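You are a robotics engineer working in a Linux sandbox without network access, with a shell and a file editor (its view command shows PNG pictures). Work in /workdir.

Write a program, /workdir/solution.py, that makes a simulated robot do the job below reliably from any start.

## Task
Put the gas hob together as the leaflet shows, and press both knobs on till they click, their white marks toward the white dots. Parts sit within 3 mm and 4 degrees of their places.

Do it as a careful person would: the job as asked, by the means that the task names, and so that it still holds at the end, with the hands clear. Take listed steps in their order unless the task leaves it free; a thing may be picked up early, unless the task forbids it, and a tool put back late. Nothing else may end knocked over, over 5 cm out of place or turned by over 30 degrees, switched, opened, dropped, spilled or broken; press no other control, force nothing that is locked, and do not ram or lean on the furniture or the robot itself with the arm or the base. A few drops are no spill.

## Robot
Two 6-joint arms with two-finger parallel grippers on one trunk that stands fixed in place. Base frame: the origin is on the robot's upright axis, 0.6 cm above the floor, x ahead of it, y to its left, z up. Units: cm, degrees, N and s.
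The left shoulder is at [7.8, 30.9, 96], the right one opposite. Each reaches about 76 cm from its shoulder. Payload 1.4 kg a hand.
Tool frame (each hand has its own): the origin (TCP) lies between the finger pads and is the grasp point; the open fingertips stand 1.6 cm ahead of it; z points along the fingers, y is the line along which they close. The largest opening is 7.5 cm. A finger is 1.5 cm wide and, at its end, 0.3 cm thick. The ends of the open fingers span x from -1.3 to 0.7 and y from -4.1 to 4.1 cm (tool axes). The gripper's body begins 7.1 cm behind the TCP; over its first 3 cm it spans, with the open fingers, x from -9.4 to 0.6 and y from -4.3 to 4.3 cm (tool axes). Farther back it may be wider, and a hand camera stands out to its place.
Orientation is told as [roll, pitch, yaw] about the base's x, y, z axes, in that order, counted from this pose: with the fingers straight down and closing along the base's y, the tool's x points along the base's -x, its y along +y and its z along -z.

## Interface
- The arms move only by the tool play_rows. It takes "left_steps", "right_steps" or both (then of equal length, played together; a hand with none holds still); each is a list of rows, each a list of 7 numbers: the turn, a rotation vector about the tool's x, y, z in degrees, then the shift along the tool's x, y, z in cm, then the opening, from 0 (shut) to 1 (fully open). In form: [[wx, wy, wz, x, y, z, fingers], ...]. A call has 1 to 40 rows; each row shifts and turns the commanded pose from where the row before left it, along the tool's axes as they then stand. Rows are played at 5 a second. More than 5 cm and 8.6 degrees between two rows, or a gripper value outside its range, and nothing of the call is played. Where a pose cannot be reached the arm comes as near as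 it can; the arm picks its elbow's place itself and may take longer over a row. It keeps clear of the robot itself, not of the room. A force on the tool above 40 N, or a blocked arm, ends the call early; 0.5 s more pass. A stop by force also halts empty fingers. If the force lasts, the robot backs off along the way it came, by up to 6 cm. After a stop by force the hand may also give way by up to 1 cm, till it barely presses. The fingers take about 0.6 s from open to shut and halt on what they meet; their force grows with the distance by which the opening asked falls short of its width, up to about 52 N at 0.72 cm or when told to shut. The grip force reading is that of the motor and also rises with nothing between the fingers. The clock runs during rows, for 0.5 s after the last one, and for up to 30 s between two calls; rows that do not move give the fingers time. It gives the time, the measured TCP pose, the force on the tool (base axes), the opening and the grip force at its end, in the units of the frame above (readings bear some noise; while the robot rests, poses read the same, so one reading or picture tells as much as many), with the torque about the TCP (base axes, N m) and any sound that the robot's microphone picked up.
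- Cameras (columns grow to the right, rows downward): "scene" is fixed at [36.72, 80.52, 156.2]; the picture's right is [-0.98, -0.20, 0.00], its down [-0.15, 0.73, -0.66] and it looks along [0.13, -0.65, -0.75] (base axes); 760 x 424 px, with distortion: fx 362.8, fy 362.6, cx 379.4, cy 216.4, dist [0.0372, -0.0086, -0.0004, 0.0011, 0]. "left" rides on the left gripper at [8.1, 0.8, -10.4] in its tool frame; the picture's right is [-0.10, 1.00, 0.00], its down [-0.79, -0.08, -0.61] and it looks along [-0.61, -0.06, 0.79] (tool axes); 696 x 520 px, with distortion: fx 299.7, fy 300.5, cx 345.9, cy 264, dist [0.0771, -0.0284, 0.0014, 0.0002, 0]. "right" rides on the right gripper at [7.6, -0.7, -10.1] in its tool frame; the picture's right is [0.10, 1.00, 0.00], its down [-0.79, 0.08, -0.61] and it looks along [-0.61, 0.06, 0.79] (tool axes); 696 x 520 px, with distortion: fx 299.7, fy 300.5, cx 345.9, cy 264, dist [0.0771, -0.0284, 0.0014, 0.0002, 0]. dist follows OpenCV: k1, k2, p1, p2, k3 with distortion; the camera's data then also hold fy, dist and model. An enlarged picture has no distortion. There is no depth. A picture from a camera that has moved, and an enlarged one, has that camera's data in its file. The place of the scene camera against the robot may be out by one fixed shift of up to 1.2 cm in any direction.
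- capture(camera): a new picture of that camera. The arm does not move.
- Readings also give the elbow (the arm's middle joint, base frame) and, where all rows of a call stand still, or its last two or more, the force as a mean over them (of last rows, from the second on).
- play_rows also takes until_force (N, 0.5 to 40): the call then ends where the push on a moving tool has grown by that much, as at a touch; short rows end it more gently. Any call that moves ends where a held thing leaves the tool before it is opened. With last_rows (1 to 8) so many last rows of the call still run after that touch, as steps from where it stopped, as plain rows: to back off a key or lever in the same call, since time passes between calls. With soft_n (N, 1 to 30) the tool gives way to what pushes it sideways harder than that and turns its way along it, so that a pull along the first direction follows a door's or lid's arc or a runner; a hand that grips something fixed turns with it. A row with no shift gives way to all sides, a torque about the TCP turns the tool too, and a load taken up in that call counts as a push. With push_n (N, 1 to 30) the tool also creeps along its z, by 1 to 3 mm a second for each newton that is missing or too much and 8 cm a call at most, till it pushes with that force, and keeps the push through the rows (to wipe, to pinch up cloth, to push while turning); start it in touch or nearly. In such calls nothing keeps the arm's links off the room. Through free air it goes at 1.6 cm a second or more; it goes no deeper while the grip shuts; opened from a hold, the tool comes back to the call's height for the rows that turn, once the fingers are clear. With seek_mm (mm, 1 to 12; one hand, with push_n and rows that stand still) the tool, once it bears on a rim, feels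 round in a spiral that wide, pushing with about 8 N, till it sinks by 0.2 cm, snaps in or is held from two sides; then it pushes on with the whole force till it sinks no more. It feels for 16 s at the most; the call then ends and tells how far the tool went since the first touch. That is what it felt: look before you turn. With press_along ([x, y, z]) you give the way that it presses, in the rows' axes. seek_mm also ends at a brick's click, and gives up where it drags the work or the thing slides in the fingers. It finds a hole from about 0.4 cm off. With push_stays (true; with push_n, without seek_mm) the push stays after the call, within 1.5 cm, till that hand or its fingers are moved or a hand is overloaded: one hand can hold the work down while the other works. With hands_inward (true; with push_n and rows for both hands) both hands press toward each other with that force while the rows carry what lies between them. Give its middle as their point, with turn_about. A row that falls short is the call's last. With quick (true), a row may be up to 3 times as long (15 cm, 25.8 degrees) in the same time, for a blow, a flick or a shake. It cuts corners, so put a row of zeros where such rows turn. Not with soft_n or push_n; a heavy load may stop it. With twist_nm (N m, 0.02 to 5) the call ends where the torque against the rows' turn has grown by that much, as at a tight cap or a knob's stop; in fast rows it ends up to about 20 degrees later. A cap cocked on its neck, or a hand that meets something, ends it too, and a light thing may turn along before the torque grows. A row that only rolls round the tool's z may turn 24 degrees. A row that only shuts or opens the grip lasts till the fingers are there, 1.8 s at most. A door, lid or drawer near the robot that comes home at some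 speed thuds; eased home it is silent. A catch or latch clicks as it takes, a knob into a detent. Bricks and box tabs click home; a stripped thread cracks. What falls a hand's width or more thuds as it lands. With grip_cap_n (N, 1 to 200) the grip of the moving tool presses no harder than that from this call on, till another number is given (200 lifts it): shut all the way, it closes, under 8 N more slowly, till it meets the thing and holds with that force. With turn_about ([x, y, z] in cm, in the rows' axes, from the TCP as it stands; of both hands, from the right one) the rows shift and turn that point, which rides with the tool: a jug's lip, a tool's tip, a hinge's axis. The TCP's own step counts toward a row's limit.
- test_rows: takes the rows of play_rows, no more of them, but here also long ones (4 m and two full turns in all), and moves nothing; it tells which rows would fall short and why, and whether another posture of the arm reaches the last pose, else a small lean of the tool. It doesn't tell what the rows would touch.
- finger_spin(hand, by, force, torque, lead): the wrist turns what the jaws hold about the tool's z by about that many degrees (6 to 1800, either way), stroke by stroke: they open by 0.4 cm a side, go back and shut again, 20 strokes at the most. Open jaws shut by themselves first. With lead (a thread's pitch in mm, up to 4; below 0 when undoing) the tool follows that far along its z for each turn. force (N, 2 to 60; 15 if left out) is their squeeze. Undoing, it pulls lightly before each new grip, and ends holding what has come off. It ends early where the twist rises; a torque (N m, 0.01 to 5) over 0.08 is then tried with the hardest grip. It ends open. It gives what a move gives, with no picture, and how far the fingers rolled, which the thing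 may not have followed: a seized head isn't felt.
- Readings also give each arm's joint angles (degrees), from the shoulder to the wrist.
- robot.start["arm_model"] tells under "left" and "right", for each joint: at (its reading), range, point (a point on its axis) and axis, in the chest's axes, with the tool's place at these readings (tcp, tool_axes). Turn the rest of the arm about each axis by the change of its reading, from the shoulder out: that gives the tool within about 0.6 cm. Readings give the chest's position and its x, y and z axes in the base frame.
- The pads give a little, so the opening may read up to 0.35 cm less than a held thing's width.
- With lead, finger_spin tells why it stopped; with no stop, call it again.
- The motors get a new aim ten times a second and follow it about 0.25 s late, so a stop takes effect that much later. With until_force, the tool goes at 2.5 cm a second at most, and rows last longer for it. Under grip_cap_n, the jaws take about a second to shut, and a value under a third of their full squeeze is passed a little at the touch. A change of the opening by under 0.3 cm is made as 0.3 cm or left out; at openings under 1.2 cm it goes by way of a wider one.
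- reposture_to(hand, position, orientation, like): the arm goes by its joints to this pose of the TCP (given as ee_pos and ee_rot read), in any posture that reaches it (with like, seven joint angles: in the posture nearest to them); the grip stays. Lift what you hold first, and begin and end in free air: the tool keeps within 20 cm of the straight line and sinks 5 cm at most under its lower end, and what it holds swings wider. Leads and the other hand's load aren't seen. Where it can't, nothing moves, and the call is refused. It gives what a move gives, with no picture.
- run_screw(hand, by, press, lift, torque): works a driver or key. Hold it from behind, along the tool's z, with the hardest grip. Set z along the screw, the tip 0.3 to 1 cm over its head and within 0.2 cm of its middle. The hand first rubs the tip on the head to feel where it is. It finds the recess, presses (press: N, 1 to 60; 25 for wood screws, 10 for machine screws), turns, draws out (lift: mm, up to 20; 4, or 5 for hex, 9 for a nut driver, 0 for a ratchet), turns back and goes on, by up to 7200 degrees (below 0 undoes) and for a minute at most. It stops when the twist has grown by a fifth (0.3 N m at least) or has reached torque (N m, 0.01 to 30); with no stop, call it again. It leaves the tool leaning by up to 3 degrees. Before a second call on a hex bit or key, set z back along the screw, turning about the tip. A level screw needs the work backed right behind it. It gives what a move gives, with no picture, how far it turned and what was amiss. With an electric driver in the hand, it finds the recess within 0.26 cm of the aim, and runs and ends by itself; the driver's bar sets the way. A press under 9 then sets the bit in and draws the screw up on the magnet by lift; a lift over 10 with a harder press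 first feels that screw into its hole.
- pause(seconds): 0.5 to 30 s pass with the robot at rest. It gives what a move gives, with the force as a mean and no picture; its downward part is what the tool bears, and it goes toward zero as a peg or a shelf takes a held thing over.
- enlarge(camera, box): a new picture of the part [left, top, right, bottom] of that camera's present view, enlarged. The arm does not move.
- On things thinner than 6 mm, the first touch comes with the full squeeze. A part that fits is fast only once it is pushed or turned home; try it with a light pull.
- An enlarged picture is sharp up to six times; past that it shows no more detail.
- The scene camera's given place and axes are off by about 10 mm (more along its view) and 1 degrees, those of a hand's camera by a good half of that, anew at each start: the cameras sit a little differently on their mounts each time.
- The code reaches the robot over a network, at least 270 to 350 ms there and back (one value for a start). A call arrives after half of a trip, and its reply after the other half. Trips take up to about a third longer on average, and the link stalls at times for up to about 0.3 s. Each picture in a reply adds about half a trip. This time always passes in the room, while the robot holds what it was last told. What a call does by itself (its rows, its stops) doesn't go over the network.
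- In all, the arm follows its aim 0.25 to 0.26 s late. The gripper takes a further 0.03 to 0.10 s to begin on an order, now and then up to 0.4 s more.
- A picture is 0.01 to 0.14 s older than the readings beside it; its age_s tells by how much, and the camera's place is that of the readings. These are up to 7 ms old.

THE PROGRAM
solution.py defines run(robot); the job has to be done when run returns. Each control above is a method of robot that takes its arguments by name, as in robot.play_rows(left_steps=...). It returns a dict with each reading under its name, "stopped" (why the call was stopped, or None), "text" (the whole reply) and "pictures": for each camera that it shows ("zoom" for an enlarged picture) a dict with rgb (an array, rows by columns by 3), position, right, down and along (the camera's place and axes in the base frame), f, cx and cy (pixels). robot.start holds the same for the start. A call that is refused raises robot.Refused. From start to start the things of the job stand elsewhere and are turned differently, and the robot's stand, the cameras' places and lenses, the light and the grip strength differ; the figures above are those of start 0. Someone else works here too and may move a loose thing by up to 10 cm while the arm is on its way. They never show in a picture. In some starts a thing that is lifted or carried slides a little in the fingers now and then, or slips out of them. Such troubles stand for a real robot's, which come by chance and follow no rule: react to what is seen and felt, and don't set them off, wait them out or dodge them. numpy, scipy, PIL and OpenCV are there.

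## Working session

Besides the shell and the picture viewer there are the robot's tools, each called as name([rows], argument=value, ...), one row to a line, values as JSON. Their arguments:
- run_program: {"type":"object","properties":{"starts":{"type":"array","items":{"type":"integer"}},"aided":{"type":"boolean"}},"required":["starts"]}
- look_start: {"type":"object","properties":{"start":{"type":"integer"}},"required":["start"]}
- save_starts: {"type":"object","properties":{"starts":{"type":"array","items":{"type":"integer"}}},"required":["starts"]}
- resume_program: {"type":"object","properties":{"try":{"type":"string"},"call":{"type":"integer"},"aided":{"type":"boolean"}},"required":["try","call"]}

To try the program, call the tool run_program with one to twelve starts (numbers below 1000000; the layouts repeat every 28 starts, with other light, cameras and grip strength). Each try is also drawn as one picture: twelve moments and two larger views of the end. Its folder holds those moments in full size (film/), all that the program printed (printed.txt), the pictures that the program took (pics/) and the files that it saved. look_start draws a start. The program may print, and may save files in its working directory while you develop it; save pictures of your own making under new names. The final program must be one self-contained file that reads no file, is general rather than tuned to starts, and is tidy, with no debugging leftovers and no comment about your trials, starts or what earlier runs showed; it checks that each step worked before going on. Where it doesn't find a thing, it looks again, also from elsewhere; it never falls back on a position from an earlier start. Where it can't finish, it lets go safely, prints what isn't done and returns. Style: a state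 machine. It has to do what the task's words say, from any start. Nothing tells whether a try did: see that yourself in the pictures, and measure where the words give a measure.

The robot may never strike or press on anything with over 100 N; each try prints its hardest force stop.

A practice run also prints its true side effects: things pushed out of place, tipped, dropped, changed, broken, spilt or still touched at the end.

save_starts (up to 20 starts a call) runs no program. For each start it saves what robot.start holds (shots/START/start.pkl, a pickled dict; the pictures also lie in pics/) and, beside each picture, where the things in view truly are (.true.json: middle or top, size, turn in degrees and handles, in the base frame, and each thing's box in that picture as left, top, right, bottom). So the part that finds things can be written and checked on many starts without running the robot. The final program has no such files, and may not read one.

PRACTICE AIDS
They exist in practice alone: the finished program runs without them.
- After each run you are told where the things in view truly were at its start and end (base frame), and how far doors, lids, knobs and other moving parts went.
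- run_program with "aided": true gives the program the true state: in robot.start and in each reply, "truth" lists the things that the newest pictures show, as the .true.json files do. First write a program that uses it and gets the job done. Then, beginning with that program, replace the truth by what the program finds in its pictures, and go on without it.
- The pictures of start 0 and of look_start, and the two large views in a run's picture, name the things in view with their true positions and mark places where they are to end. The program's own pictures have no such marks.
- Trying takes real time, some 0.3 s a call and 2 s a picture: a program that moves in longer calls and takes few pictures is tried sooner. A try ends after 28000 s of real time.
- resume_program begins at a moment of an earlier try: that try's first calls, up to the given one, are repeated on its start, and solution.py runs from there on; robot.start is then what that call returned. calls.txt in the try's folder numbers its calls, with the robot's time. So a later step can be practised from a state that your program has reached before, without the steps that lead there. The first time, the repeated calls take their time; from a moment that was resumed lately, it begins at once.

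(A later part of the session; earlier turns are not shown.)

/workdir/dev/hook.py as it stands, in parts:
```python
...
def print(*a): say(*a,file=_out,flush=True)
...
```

run_program(starts=[28023,28024,28025,28027,51234,73411,104729,250007,333333,480013,654321,900001])

```text
start 28023: the program ran to its end; ended at 1214 s after 645 calls; force stops 0; side effects: none; picture: runs/041_start28023/film.png
truly, at the start (base frame, cm): gas hob middle [51.6, 7.0, 77.9], turned -101.0 degrees; drip plate middle [73.9, 46.1, 75.0], turned 78.0 degrees; large burner base middle [77.8, 31.6, 75.6], turned 156.0 degrees; large flame ring middle [64.8, 34.8, 75.2], turned 78.0 degrees; large burner cap middle [55.5, 36.6, 75.1], turned 78.0 degrees; pan support middle [55.3, 50.2, 77.4], turned -102.0 degrees; drip plate middle [55.8, -37.3, 75.0], turned 78.0 degrees; small burner base middle [65.3, -24.5, 75.6], turned 140.0 degrees; small flame ring middle [52.2, -23.2, 75.2], turned 78.0 degrees; small burner cap middle [42.9, -21.0, 75.1], turned 78.0 degrees; pan support middle [37.2, -33.3, 77.4], turned -102.0 degrees; gas knob middle [47.1, 38.2, 75.6], turned -137.0 degrees; gas knob middle [34.7, -19.0, 75.6], turned -67.0 degrees; purple burner tray middle [46.9, -31.1, 74.6], turned -102.0 degrees; cream burner tray middle [63.2, 44.2, 74.6], turned -102.0 degrees
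truly, at the end (base frame, cm): gas hob middle [51.6, 7.0, 77.9], turned -101.0 degrees; drip plate middle [55.9, 17.4, 80.8], turned 20.0 degrees; large burner base middle [55.8, 17.3, 81.7], turned 99.0 degrees; large flame ring middle [55.7, 17.3, 83.2], turned 52.0 degrees; large burner cap middle [55.7, 17.4, 84.1], turned 51.0 degrees; pan support middle [55.8, 17.4, 83.2], turned 169.0 degrees; drip plate middle [51.6, -4.2, 80.8], turned 127.0 degrees; small burner base middle [51.6, -4.2, 81.7], turned 173.0 degrees; small flame ring middle [51.6, -4.2, 83.2], turned 96.0 degrees; small burner cap middle [51.6, -4.2, 84.1], turned 96.0 degrees; pan support middle [51.7, -4.2, 83.2], turned -101.0 degrees; gas knob middle [41.8, 13.5, 81.4], turned -101.0 degrees; gas knob middle [40.1, 4.6, 81.4], turned -101.0 degrees; purple burner tray middle [46.9, -31.1, 74.6], turned -102.0 degrees
The hob is assembled.

start 28024: the program ran to its end; ended at 1271 s after 658 calls; force stops 0; side effects: none; picture: runs/041_start28024/film.png
truly, at the start (base frame, cm): gas hob middle [45.6, 7.7, 77.8], turned -90.0 degrees; drip plate middle [57.2, 51.3, 74.9], turned 89.0 degrees; large burner base middle [60.4, 38.2, 75.5], turned 89.0 degrees; large flame ring middle [50.4, 38.5, 75.1], turned 89.0 degrees; large burner cap middle [40.9, 38.5, 75.0], turned 89.0 degrees; pan support middle [38.2, 51.8, 77.3], turned -91.0 degrees; drip plate middle [56.5, -36.7, 74.9], turned 90.0 degrees; small burner base middle [68.8, -20.4, 75.1], turned -94.0 degrees; small flame ring middle [47.6, -22.5, 75.1], turned 85.0 degrees; small burner cap middle [37.9, -23.2, 75.0], turned 123.0 degrees; pan support middle [37.5, -36.6, 77.3], turned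 -90.0 degrees; gas knob middle [31.3, 36.4, 75.5], turned -69.0 degrees; gas knob middle [29.5, -21.3, 75.5], turned 165.0 degrees; cream burner tray middle [47.1, 47.4, 74.5], turned -91.0 degrees; purple burner tray middle [46.5, -32.4, 74.5], turned -90.0 degrees
truly, at the end (base frame, cm): gas hob middle [45.6, 7.7, 77.8], turned -90.0 degrees; drip plate middle [47.8, 18.8, 80.7], turned 44.0 degrees; large burner base middle [47.8, 18.8, 81.6], turned 59.0 degrees; large flame ring middle [47.7, 18.8, 83.1], turned 59.0 degrees; large burner cap middle [47.7, 18.9, 84.0], turned 44.0 degrees; pan support middle [47.9, 18.7, 83.1], turned -180.0 degrees; drip plate middle [47.8, -3.2, 80.7], turned 135.0 degrees; small burner base middle [47.8, -3.3, 81.6], turned -63.0 degrees; small flame ring middle [47.8, -3.4, 83.1], turned 70.0 degrees; small burner cap middle [47.8, -3.5, 84.0], turned 139.0 degrees; pan support middle [47.9, -3.2, 83.1], turned 0.0 degrees; gas knob middle [34.8, 12.2, 81.3], turned -90.0 degrees; gas knob middle [34.8, 3.2, 81.3], turned -90.0 degrees; purple burner tray middle [46.5, -32.4, 74.5], turned -90.0 degrees; cream burner tray middle [47.1, 47.4, 74.5], turned -91.0 degrees
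APPROACH: the large burner base (large burner) has been moved
The hob is assembled.

start 28025: the program ran to its end; ended at 1190 s after 645 calls; force stops 0; side effects: none; picture: runs/041_start28025/film.png
truly, at the start (base frame, cm): gas hob middle [50.8, 3.6, 78.1], turned -90.0 degrees; drip plate middle [61.9, 46.1, 75.2], turned 91.0 degrees; large burner base middle [65.6, 33.2, 75.8], turned 91.0 degrees; large flame ring middle [55.6, 33.0, 75.4], turned 91.0 degrees; large burner cap middle [46.1, 32.6, 75.3], turned 91.0 degrees; pan support middle [42.9, 45.8, 77.6], turned -89.0 degrees; drip plate middle [62.1, -40.9, 75.2], turned 87.0 degrees; small burner base middle [65.9, -25.4, 75.8], turned 79.0 degrees; small flame ring middle [56.4, -27.5, 75.4], turned 87.0 degrees; small burner cap middle [46.9, -26.8, 75.3], turned 87.0 degrees; pan support middle [43.1, -39.8, 77.6], turned -93.0 degrees; gas knob middle [37.6, 32.3, 75.8], turned -124.0 degrees; gas knob middle [35.8, -26.2, 75.8], turned 45.0 degrees; cream burner tray middle [51.9, 41.7, 74.8], turned -89.0 degrees; purple burner tray middle [52.4, -36.1, 74.8], turned -93.0 degrees
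truly, at the end (base frame, cm): gas hob middle [50.8, 3.6, 78.1], turned -90.0 degrees; drip plate middle [53.0, 14.6, 81.0], turned 61.0 degrees; large burner base middle [53.1, 14.6, 81.9], turned 76.0 degrees; large flame ring middle [53.0, 14.7, 83.4], turned 76.0 degrees; large burner cap middle [52.9, 14.6, 84.3], turned 76.0 degrees; pan support middle [53.0, 14.7, 83.4], turned -180.0 degrees; drip plate middle [53.1, -7.4, 81.0], turned 116.0 degrees; small burner base middle [53.1, -7.5, 81.9], turned 109.0 degrees; small flame ring middle [53.1, -7.6, 83.4], turned 116.0 degrees; small burner cap middle [53.1, -7.6, 84.3], turned 116.0 degrees; pan support middle [53.1, -7.5, 83.4], turned 0.0 degrees; gas knob middle [40.0, 8.1, 81.6], turned -90.0 degrees; gas knob middle [40.0, -0.9, 81.6], turned -90.0 degrees; purple burner tray middle [52.4, -36.1, 74.8], turned -93.0 degrees; cream burner tray middle [51.9, 41.7, 74.8], turned -89.0 degrees
The hob is assembled.

start 28027: the program ran to its end; ended at 1213 s after 640 calls; force stops 0; side effects: none; picture: runs/041_start28027/film.png
truly, at the start (base frame, cm): gas hob middle [49.1, 2.7, 78.7], turned -88.0 degrees; drip plate middle [60.2, 46.6, 75.8], turned 90.0 degrees; large burner base middle [63.7, 33.6, 76.4], turned 90.0 degrees; large flame ring middle [53.7, 33.5, 76.0], turned 90.0 degrees; large burner cap middle [44.2, 33.3, 75.9], turned 90.0 degrees; pan support middle [41.2, 46.5, 78.2], turned -90.0 degrees; drip plate middle [63.9, -41.4, 75.8], turned 91.0 degrees; small burner base middle [70.7, -25.1, 76.4], turned 68.0 degrees; small flame ring middle [57.2, -28.5, 76.0], turned 91.0 degrees; small burner cap middle [47.7, -28.4, 75.9], turned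 91.0 degrees; pan support middle [44.9, -41.7, 78.2], turned -89.0 degrees; gas knob middle [36.0, 34.7, 76.4], turned 91.0 degrees; gas knob middle [41.6, -25.7, 76.4], turned 1.0 degrees; cream burner tray middle [50.2, 42.3, 75.4], turned -90.0 degrees; purple burner tray middle [53.8, -37.3, 75.4], turned -89.0 degrees
truly, at the end (base frame, cm): gas hob middle [49.1, 2.7, 78.7], turned -88.0 degrees; drip plate middle [50.9, 13.7, 81.6], turned 62.0 degrees; large burner base middle [50.8, 13.8, 82.5], turned 32.0 degrees; large flame ring middle [50.8, 13.7, 84.0], turned 76.0 degrees; large burner cap middle [50.7, 13.8, 84.9], turned 76.0 degrees; pan support middle [50.9, 13.7, 84.0], turned -178.0 degrees; drip plate middle [51.7, -8.3, 81.6], turned 123.0 degrees; small burner base middle [51.7, -8.3, 82.5], turned 100.0 degrees; small flame ring middle [51.6, -8.4, 84.0], turned 122.0 degrees; small burner cap middle [51.5, -8.3, 84.9], turned 123.0 degrees; pan support middle [51.8, -8.2, 84.0], turned 2.0 degrees; gas knob middle [38.1, 6.8, 82.2], turned -88.0 degrees; gas knob middle [38.4, -2.2, 82.2], turned -88.0 degrees; cream burner tray middle [50.2, 42.3, 75.4], turned -90.0 degrees; purple burner tray middle [53.8, -37.3, 75.4], turned -89.0 degrees
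The hob is assembled.

start 51234: the program ran to its end; ended at 1312 s after 669 calls; force stops 0; side effects: none; picture: runs/041_start51234/film.png
truly, at the start (base frame, cm): gas hob middle [47.6, -11.9, 77.0], turned -106.0 degrees; drip plate middle [73.7, 26.4, 74.1], turned 77.0 degrees; large burner base middle [74.1, 13.0, 74.7], turned 77.0 degrees; large flame ring middle [64.3, 15.3, 74.3], turned 77.0 degrees; large burner cap middle [55.1, 17.3, 74.2], turned 77.0 degrees; pan support middle [55.2, 30.8, 76.5], turned -103.0 degrees; drip plate middle [54.0, -57.0, 74.1], turned -18.0 degrees; small burner base middle [70.6, -47.1, 74.3], turned 87.0 degrees; small flame ring middle [50.1, -42.1, 74.3], turned 92.0 degrees; small burner cap middle [42.4, -37.6, 74.3], turned 160.0 degrees; pan support middle [33.9, -52.2, 76.5], turned -104.0 degrees; gas knob middle [46.7, 19.1, 74.7], turned -138.0 degrees; gas knob middle [33.6, -39.4, 74.7], turned 101.0 degrees; purple burner tray middle [43.7, -50.3, 73.7], turned -104.0 degrees; cream burner tray middle [63.0, 24.6, 73.7], turned -103.0 degrees
truly, at the end (base frame, cm): gas hob middle [47.6, -11.9, 77.0], turned -106.0 degrees; drip plate middle [52.8, -1.8, 79.9], turned 0.0 degrees; large burner base middle [52.7, -1.9, 80.8], turned 14.0 degrees; large flame ring middle [52.6, -1.9, 82.3], turned 45.0 degrees; large burner cap middle [52.6, -1.8, 83.2], turned 75.0 degrees; pan support middle [52.8, -1.9, 82.3], turned 164.0 degrees; drip plate middle [46.8, -23.0, 79.9], turned 27.0 degrees; small burner base middle [46.6, -23.1, 80.8], turned 167.0 degrees; small flame ring middle [46.7, -23.1, 82.3], turned 167.0 degrees; small burner cap middle [46.7, -23.1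, 83.2], turned 100.0 degrees; pan support middle [46.8, -23.0, 82.3], turned -16.0 degrees; gas knob middle [38.5, -4.6, 80.5], turned -107.0 degrees; gas knob middle [36.0, -13.2, 80.5], turned -106.0 degrees; purple burner tray middle [43.7, -50.3, 73.7], turned -104.0 degrees
The hob is assembled.

start 73411: the program ran to its end; ended at 1259 s after 648 calls; force stops 0; side effects: none; picture: runs/041_start73411/film.png
truly, at the start (base frame, cm): gas hob middle [51.6, 7.0, 77.6], turned -101.0 degrees; drip plate middle [73.9, 46.1, 74.7], turned 78.0 degrees; large burner base middle [77.8, 31.6, 75.3], turned 156.0 degrees; large flame ring middle [64.8, 34.8, 74.9], turned 78.0 degrees; large burner cap middle [55.5, 36.6, 74.8], turned 78.0 degrees; pan support middle [55.3, 50.2, 77.1], turned -102.0 degrees; drip plate middle [55.8, -37.3, 74.7], turned 78.0 degrees; small burner base middle [65.3, -24.5, 75.3], turned 140.0 degrees; small flame ring middle [52.2, -23.2, 74.9], turned 78.0 degrees; small burner cap middle [42.9, -21.0, 74.8], turned 78.0 degrees; pan support middle [37.2, -33.3, 77.1], turned -102.0 degrees; gas knob middle [47.1, 38.2, 75.3], turned -137.0 degrees; gas knob middle [34.7, -19.0, 75.3], turned -67.0 degrees; purple burner tray middle [46.9, -31.1, 74.3], turned -102.0 degrees
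truly, at the end (base frame, cm): gas hob middle [51.6, 7.0, 77.6], turned -101.0 degrees; drip plate middle [55.8, 17.5, 80.5], turned 87.0 degrees; large burner base middle [55.8, 17.4, 81.4], turned 91.0 degrees; large flame ring middle [55.8, 17.3, 82.9], turned 51.0 degrees; large burner cap middle [55.8, 17.3, 83.8], turned 51.0 degrees; pan support middle [55.8, 17.3, 82.9], turned 169.0 degrees; drip plate middle [51.7, -4.3, 80.5], turned 126.0 degrees; small burner base middle [51.6, -4.2, 81.4], turned 173.0 degrees; small flame ring middle [51.5, -4.3, 82.9], turned 95.0 degrees; small burner cap middle [51.6, -4.3, 83.8], turned 96.0 degrees; pan support middle [51.6, -4.3, 82.9], turned -101.0 degrees; gas knob middle [41.8, 13.5, 81.1], turned -101.0 degrees; gas knob middle [40.1, 4.6, 81.1], turned -101.0 degrees; purple burner tray middle [46.9, -31.1, 74.3], turned -102.0 degrees
The hob is assembled.

start 104729: the program ran to its end; ended at 1192 s after 638 calls; force stops 0; side effects: none; picture: runs/041_start104729/film.png
truly, at the start (base frame, cm): gas hob middle [41.2, 8.0, 78.6], turned -86.0 degrees; drip plate middle [56.7, 50.7, 75.7], turned 91.0 degrees; large burner base middle [64.2, 36.9, 76.4], turned -172.0 degrees; large flame ring middle [50.5, 37.6, 76.0], turned 91.0 degrees; large burner cap middle [41.0, 37.2, 75.9], turned 91.0 degrees; pan support middle [37.7, 50.3, 78.2], turned -89.0 degrees; drip plate middle [58.4, -34.6, 75.7], turned 91.0 degrees; small burner base middle [64.4, -18.9, 76.4], turned -137.0 degrees; small flame ring middle [51.7, -21.8, 76.0], turned 91.0 degrees; small burner cap middle [40.4, -22.5, 75.9], turned 26.0 degrees; pan support middle [39.4, -35.0, 78.2], turned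 -89.0 degrees; gas knob middle [31.0, 37.2, 76.3], turned 53.0 degrees; gas knob middle [32.3, -20.9, 76.3], turned -100.0 degrees; cream burner tray middle [46.8, 46.3, 75.4], turned -89.0 degrees; purple burner tray middle [48.3, -30.6, 75.4], turned -89.0 degrees
truly, at the end (base frame, cm): gas hob middle [41.2, 8.0, 78.6], turned -86.0 degrees; drip plate middle [42.7, 19.1, 81.5], turned 34.0 degrees; large burner base middle [42.6, 19.1, 82.5], turned 148.0 degrees; large flame ring middle [42.6, 19.2, 84.0], turned 66.0 degrees; large burner cap middle [42.6, 19.2, 84.9], turned 65.0 degrees; pan support middle [42.7, 19.2, 84.0], turned -177.0 degrees; drip plate middle [44.1, -2.8, 81.5], turned 125.0 degrees; small burner base middle [44.0, -2.8, 82.5], turned -103.0 degrees; small flame ring middle [43.9, -2.7, 84.0], turned 110.0 degrees; small burner cap middle [44.0, -2.8, 84.9], turned 44.0 degrees; pan support middle [44.0, -2.8, 84.0], turned 4.0 degrees; gas knob middle [30.1, 11.8, 82.2], turned -86.0 degrees; gas knob middle [30.7, 2.8, 82.2], turned -86.0 degrees; purple burner tray middle [48.3, -30.6, 75.4], turned -89.0 degrees; cream burner tray middle [46.8, 46.3, 75.4], turned -89.0 degrees
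The hob is assembled.

start 250007: the program ran to its end; ended at 1158 s after 606 calls; force stops 0; side effects: none; picture: runs/041_start250007/film.png
truly, at the start (base frame, cm): gas hob middle [51.6, 7.0, 77.1], turned -101.0 degrees; drip plate middle [73.9, 46.1, 74.2], turned 78.0 degrees; large burner base middle [77.8, 31.6, 74.9], turned 156.0 degrees; large flame ring middle [64.8, 34.8, 74.5], turned 78.0 degrees; large burner cap middle [55.5, 36.6, 74.4], turned 78.0 degrees; pan support middle [55.3, 50.2, 76.6], turned -102.0 degrees; drip plate middle [55.8, -37.3, 74.2], turned 78.0 degrees; small burner base middle [65.3, -24.5, 74.9], turned 140.0 degrees; small flame ring middle [52.2, -23.2, 74.5], turned 78.0 degrees; small burner cap middle [42.9, -21.0, 74.4], turned 78.0 degrees; pan support middle [37.2, -33.3, 76.6], turned -102.0 degrees; gas knob middle [47.1, 38.2, 74.8], turned -137.0 degrees; gas knob middle [34.7, -19.0, 74.8], turned -67.0 degrees; purple burner tray middle [46.9, -31.1, 73.9], turned -102.0 degrees; cream burner tray middle [63.2, 44.2, 73.9], turned -102.0 degrees
truly, at the end (base frame, cm): gas hob middle [51.6, 7.0, 77.1], turned -101.0 degrees; drip plate middle [55.9, 17.4, 80.0], turned 19.0 degrees; large burner base middle [55.8, 17.3, 81.0], turned 98.0 degrees; large flame ring middle [55.8, 17.3, 82.5], turned 50.0 degrees; large burner cap middle [55.8, 17.4, 83.4], turned 51.0 degrees; pan support middle [55.8, 17.5, 82.4], turned 169.0 degrees; drip plate middle [51.6, -4.3, 80.0], turned 127.0 degrees; small burner base middle [51.6, -4.2, 81.0], turned 173.0 degrees; small flame ring middle [51.7, -4.3, 82.5], turned 96.0 degrees; small burner cap middle [51.7, -4.3,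 83.4], turned 96.0 degrees; pan support middle [51.6, -4.3, 82.4], turned -101.0 degrees; gas knob middle [41.8, 13.5, 80.7], turned -101.0 degrees; gas knob middle [40.1, 4.6, 80.7], turned -101.0 degrees; purple burner tray middle [46.9, -31.1, 73.9], turned -102.0 degrees
The hob is assembled.

start 333333: the program ran to its end; ended at 1077 s after 555 calls; force stops 0; side effects: none; picture: runs/041_start333333/film.png
truly, at the start (base frame, cm): gas hob middle [50.0, 12.0, 78.9], turned -83.0 degrees; drip plate middle [57.9, 56.1, 76.0], turned 97.0 degrees; large burner base middle [67.4, 42.0, 76.6], turned -43.0 degrees; large flame ring middle [53.1, 42.4, 76.2], turned 97.0 degrees; large burner cap middle [43.7, 41.0, 76.1], turned 97.0 degrees; pan support middle [39.0, 53.7, 78.4], turned -83.0 degrees; drip plate middle [68.0, -30.1, 76.0], turned -169.0 degrees; small burner base middle [73.8, -11.6, 76.6], turned 32.0 degrees; small flame ring middle [60.7, -16.5, 76.2], turned 97.0 degrees; small burner cap middle [49.8, -16.5, 76.1], turned -170.0 degrees; pan support middle [50.0, -31.0, 78.4], turned -83.0 degrees; gas knob middle [35.6, 40.5, 76.6], turned -87.0 degrees; gas knob middle [42.8, -18.4, 76.6], turned -48.0 degrees; cream burner tray middle [48.5, 50.7, 75.6], turned -83.0 degrees; purple burner tray middle [58.4, -25.7, 75.6], turned -83.0 degrees
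truly, at the end (base frame, cm): gas hob middle [50.0, 12.0, 78.9], turned -83.0 degrees; drip plate middle [50.7, 23.2, 81.8], turned 74.0 degrees; large burner base middle [50.8, 23.3, 82.7], turned -66.0 degrees; large flame ring middle [50.7, 23.2, 84.2], turned 75.0 degrees; large burner cap middle [50.7, 23.3, 85.1], turned 89.0 degrees; pan support middle [50.7, 23.3, 84.2], turned -173.0 degrees; drip plate middle [53.5, 1.4, 81.8], turned -87.0 degrees; small burner base middle [53.5, 1.4, 82.7], turned 55.0 degrees; small flame ring middle [53.4, 1.4, 84.2], turned 119.0 degrees; small burner cap middle [53.4, 1.4, 85.1], turned -162.0 degrees; pan support middle [53.5, 1.4, 84.2], turned 7.0 degrees; gas knob middle [38.7, 15.1, 82.4], turned -83.0 degrees; gas knob middle [39.8, 6.2, 82.4], turned -83.0 degrees; cream burner tray middle [48.5, 50.7, 75.6], turned -83.0 degrees; purple burner tray middle [58.4, -25.7, 75.6], turned -83.0 degrees
APPROACH: the small burner base (small burner) has been moved
The hob is assembled.

start 480013: the program ran to its end; ended at 1206 s after 618 calls; force stops 0; side effects: none; picture: runs/041_start480013/film.png
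truly, at the start (base frame, cm): gas hob middle [41.2, 8.0, 78.3], turned -86.0 degrees; drip plate middle [56.7, 50.7, 75.4], turned 91.0 degrees; large burner base middle [64.2, 36.9, 76.1], turned -172.0 degrees; large flame ring middle [50.5, 37.6, 75.7], turned 91.0 degrees; large burner cap middle [41.0, 37.2, 75.6], turned 91.0 degrees; pan support middle [37.7, 50.3, 77.8], turned -89.0 degrees; drip plate middle [58.4, -34.6, 75.4], turned 91.0 degrees; small burner base middle [64.4, -18.9, 76.1], turned -137.0 degrees; small flame ring middle [51.7, -21.8, 75.7], turned 91.0 degrees; small burner cap middle [40.4, -22.5, 75.6], turned 26.0 degrees; pan support middle [39.4, -35.0, 77.8], turned -89.0 degrees; gas knob middle [31.0, 37.2, 76.0], turned 53.0 degrees; gas knob middle [32.3, -20.9, 76.0], turned -100.0 degrees; cream burner tray middle [46.8, 46.3, 75.1], turned -89.0 degrees; purple burner tray middle [48.3, -30.6, 75.1], turned -89.0 degrees
truly, at the end (base frame, cm): gas hob middle [41.2, 8.0, 78.3], turned -86.0 degrees; drip plate middle [42.7, 19.1, 81.2], turned 50.0 degrees; large burner base middle [42.7, 19.1, 82.2], turned 147.0 degrees; large flame ring middle [42.6, 19.1, 83.7], turned 65.0 degrees; large burner cap middle [42.7, 19.1, 84.6], turned 65.0 degrees; pan support middle [42.7, 19.1, 83.6], turned -177.0 degrees; drip plate middle [44.1, -2.9, 81.2], turned 125.0 degrees; small burner base middle [44.0, -2.8, 82.2], turned -104.0 degrees; small flame ring middle [44.0, -2.9, 83.7], turned 124.0 degrees; small burner cap middle [44.1, -2.8, 84.6], turned 45.0 degrees; pan support middle [44.2, -2.8, 83.6], turned 4.0 degrees; gas knob middle [30.1, 11.8, 81.9], turned -86.0 degrees; gas knob middle [30.7, 2.8,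 81.9], turned -86.0 degrees; purple burner tray middle [48.3, -30.6, 75.1], turned -89.0 degrees; cream burner tray middle [46.8, 46.3, 75.1], turned -89.0 degrees
APPROACH: the small flame ring (small burner) has been moved
The hob is assembled.

start 654321: the program ran to its end; ended at 1181 s after 593 calls; force stops 0; side effects: none; picture: runs/041_start654321/film.png
truly, at the start (base frame, cm): gas hob middle [40.0, 8.4, 78.4], turned -75.0 degrees; drip plate middle [43.3, 53.4, 75.5], turned 102.0 degrees; large burner base middle [49.3, 41.4, 76.1], turned 102.0 degrees; large flame ring middle [39.5, 39.4, 75.7], turned 102.0 degrees; large burner cap middle [30.3, 37.3, 75.6], turned 102.0 degrees; pan support middle [24.7, 49.6, 77.9], turned -78.0 degrees; drip plate middle [65.4, -29.4, 75.5], turned 109.0 degrees; small burner base middle [64.6, -16.0, 76.1], turned 109.0 degrees; small flame ring middle [55.1, -19.2, 75.7], turned 109.0 degrees; small burner cap middle [46.1, -22.0, 75.6], turned 109.0 degrees; pan support middle [47.5, -35.5, 77.9], turned -71.0 degrees; gas knob middle [22.0, 35.4, 76.1], turned -113.0 degrees; gas knob middle [38.7, -26.0, 76.1], turned -147.0 degrees; cream burner tray middle [34.3, 47.3, 75.1], turned -78.0 degrees; purple burner tray middle [54.6, -28.6, 75.1], turned -71.0 degrees
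truly, at the end (base frame, cm): gas hob middle [40.0, 8.4, 78.4], turned -75.0 degrees; drip plate middle [39.3, 19.6, 81.3], turned 41.0 degrees; large burner base middle [39.3, 19.7, 82.2], turned 76.0 degrees; large flame ring middle [39.2, 19.6, 83.7], turned 74.0 degrees; large burner cap middle [39.2, 19.6, 84.6], turned 42.0 degrees; pan support middle [39.4, 19.6, 83.7], turned -165.0 degrees; drip plate middle [44.9, -1.6, 81.3], turned -177.0 degrees; small burner base middle [44.8, -1.6, 82.2], turned 139.0 degrees; small flame ring middle [44.8, -1.7, 83.7], turned 124.0 degrees; small burner cap middle [44.8, -1.8, 84.6], turned 124.0 degrees; pan support middle [44.9, -1.6, 83.7], turned 15.0 degrees; gas knob middle [28.4, 10.1, 81.9], turned -75.0 degrees; gas knob middle [30.7, 1.4, 81.9], turned -75.0 degrees; cream burner tray middle [34.3, 47.3, 75.1], turned -78.0 degrees; purple burner tray middle [54.6, -28.6, 75.1], turned -71.0 degrees
APPROACH: the drip plate (large burner) has been moved
The hob is assembled.

start 900001: the program ran to its end; ended at 1170 s after 620 calls; force stops 0; side effects: none; picture: runs/041_start900001/film.png
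truly, at the start (base frame, cm): gas hob middle [50.8, 3.6, 78.3], turned -90.0 degrees; drip plate middle [61.9, 46.1, 75.4], turned 91.0 degrees; large burner base middle [65.6, 33.2, 76.0], turned 91.0 degrees; large flame ring middle [55.6, 33.0, 75.6], turned 91.0 degrees; large burner cap middle [46.1, 32.6, 75.5], turned 91.0 degrees; pan support middle [42.9, 45.8, 77.8], turned -89.0 degrees; drip plate middle [62.1, -40.9, 75.4], turned 87.0 degrees; small burner base middle [65.9, -25.4, 76.0], turned 79.0 degrees; small flame ring middle [56.4, -27.5, 75.6], turned 87.0 degrees; small burner cap middle [46.9, -26.8, 75.5], turned 87.0 degrees; pan support middle [43.1, -39.8, 77.8], turned -93.0 degrees; gas knob middle [37.6, 32.3, 76.0], turned -124.0 degrees; gas knob middle [35.8, -26.2, 76.0], turned 45.0 degrees; purple burner tray middle [52.4, -36.1, 75.0], turned -93.0 degrees; cream burner tray middle [51.9, 41.7, 75.0], turned -89.0 degrees
truly, at the end (base frame, cm): gas hob middle [50.8, 3.6, 78.3], turned -90.0 degrees; drip plate middle [53.0, 14.7, 81.2], turned 61.0 degrees; large burner base middle [53.0, 14.6, 82.1], turned 47.0 degrees; large flame ring middle [53.0, 14.6, 83.6], turned 76.0 degrees; large burner cap middle [53.0, 14.6, 84.5], turned 76.0 degrees; pan support middle [53.1, 14.7, 83.6], turned 180.0 degrees; drip plate middle [53.1, -7.4, 81.2], turned 117.0 degrees; small burner base middle [53.1, -7.4, 82.1], turned 109.0 degrees; small flame ring middle [53.0, -7.5, 83.6], turned 116.0 degrees; small burner cap middle [53.1, -7.5, 84.5], turned 116.0 degrees; pan support middle [53.1, -7.5, 83.6], turned 0.0 degrees; gas knob middle [40.0, 8.1, 81.8], turned -90.0 degrees; gas knob middle [40.0, -0.9, 81.8],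 turned -91.0 degrees; purple burner tray middle [52.4, -36.1, 75.0], turned -93.0 degrees; cream burner tray middle [51.9, 41.7, 75.0], turned -89.0 degrees
The hob is assembled.
```

```bash
cd /workdir && ls -la solution.py && wc -l solution.py && python -c "import ast;ast.parse(open('solution.py').read());print('parses')" && grep -nE "open\(|pickle|imwrite|truth|np\.load|\.save\(" solution.py; ls -d runs/041_* ; sed -n 1,60p dev/judge.py
```

```text
-rw-r--r-- 1 agent agent 97593 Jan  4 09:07 solution.py
1963 solution.py
parses
runs/041_start104729
runs/041_start250007
runs/041_start28023
runs/041_start28024
runs/041_start28025
runs/041_start28027
runs/041_start333333
runs/041_start480013
runs/041_start51234
runs/041_start654321
runs/041_start73411
runs/041_start900001
# stdin: one line per start: name hobx hoby hobturn then 12 x y pairs
import sys,numpy as np
from scipy.optimize import least_squares
for l in sys.stdin:
    w=l.split(); 
    if not w: continue
    v=np.array(w[1:],float); h=v[:2]; P=v[3:].reshape(12,2)
    def loc(t):
        a=np.radians(t+90); return (P-h)@np.array([[np.cos(a),-np.sin(a)],[np.sin(a),np.cos(a)]])
    L=loc(v[2]); H=np.c_[np.r_[[2.2]*10,-10.8,-10.8],np.sign(L[:,1])*np.r_[[11]*10,4.5,4.5]]
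    t=min(v[2]+np.linspace(-.5,.5,21),key=lambda t:((loc(t)-H)[[1,6,10,11]]**2).sum())
    print(w[0],np.round(10*np.linalg.norm(loc(t)-H,axis=1),1))
```

```bash
cd /workdir && for d in runs/041_*; do echo "== $d"; ls $d; cat $d/printed.txt | cut -c1-200 | tail -12; done | head -250
```

```text
== runs/041_start104729
calls.txt
film
film.png
pics
printed.txt
solution.py
The hob is assembled.
== runs/041_start250007
calls.txt
film
film.png
pics
printed.txt
solution.py
The hob is assembled.
== runs/041_start28023
calls.txt
film
film.png
pics
printed.txt
solution.py
The hob is assembled.
== runs/041_start28024
calls.txt
film
film.png
pics
printed.txt
solution.py
APPROACH: the large burner base (large burner) has been moved
The hob is assembled.
== runs/041_start28025
calls.txt
film
film.png
pics
printed.txt
solution.py
The hob is assembled.
== runs/041_start28027
calls.txt
film
film.png
pics
printed.txt
solution.py
The hob is assembled.
== runs/041_start333333
calls.txt
film
film.png
pics
printed.txt
solution.py
APPROACH: the small burner base (small burner) has been moved
The hob is assembled.
== runs/041_start480013
calls.txt
film
film.png
pics
printed.txt
solution.py
APPROACH: the small flame ring (small burner) has been moved
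The hob is assembled.
== runs/041_start51234
calls.txt
film
film.png
pics
printed.txt
solution.py
The hob is assembled.
== runs/041_start654321
calls.txt
film
film.png
pics
printed.txt
solution.py
APPROACH: the drip plate (large burner) has been moved
The hob is assembled.
== runs/041_start73411
calls.txt
film
film.png
pics
printed.txt
solution.py
The hob is assembled.
== runs/041_start900001
calls.txt
film
film.png
pics
printed.txt
solution.py
The hob is assembled.
```

```bash
cd /workdir && md5sum solution.py runs/041_*/solution.py | awk '{print $1}' | sort | uniq -c; echo; for r in 039 040; do f=$(ls runs/${r}_*/solution.py | head -1); echo "$r vs final: $(diff $f solution.py | grep -c '^[<>]') differing lines, $(diff $f solution.py | grep -c '^>') only in final"; done; grep -iE "slip|fell|dropped|left the" runs/039_*/printed.txt runs/040_*/printed.txt | cut -c1-200
```

```text
     13 c4e2c42853646506c06723fb2f568313

039 vs final: 114 differing lines, 3 only in final
040 vs final: 110 differing lines, 1 only in final
```

View /workdir/runs/041_start900001/film.png

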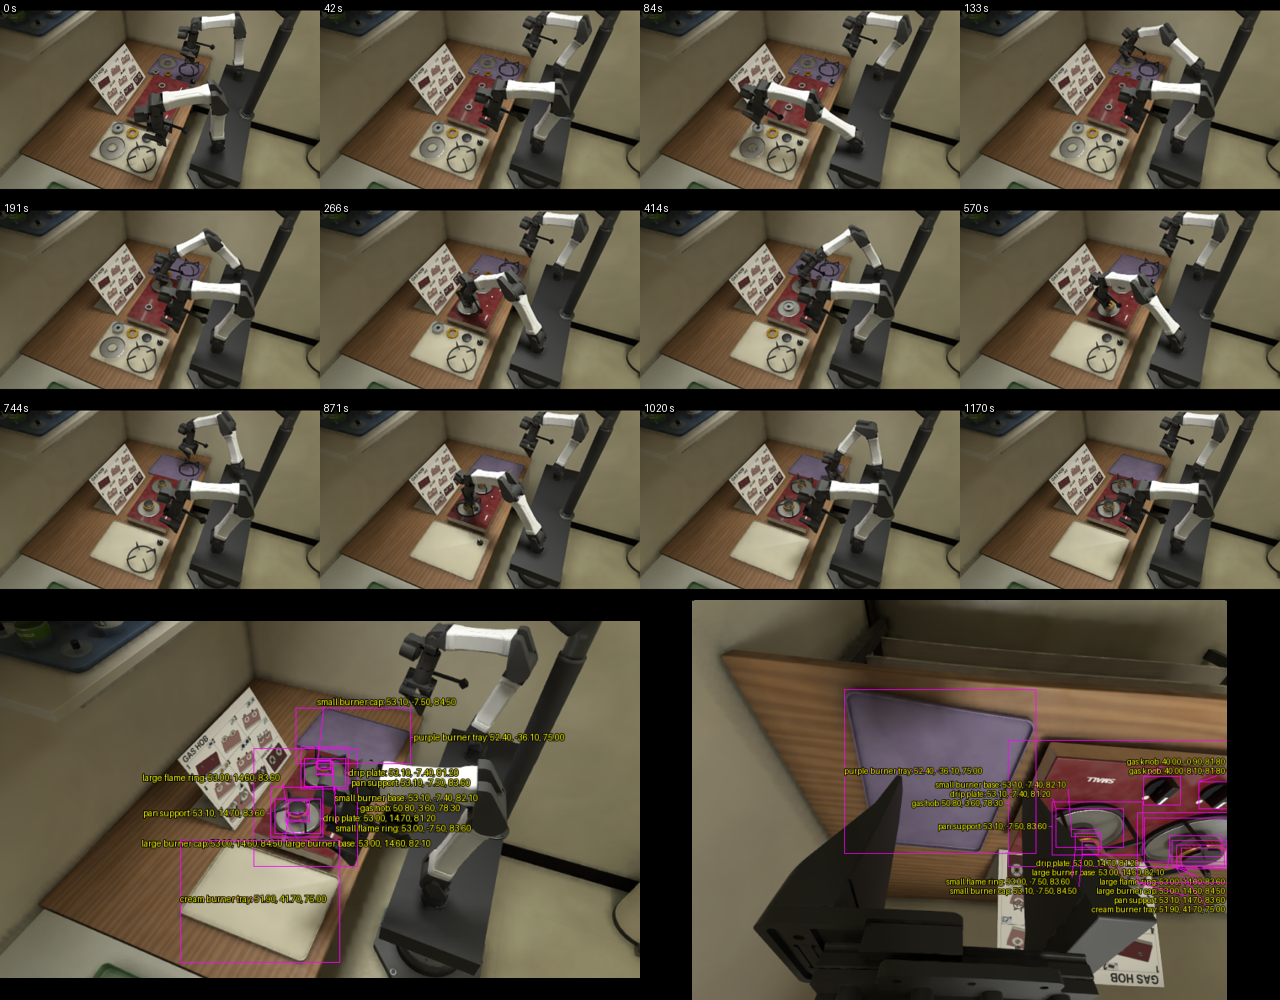

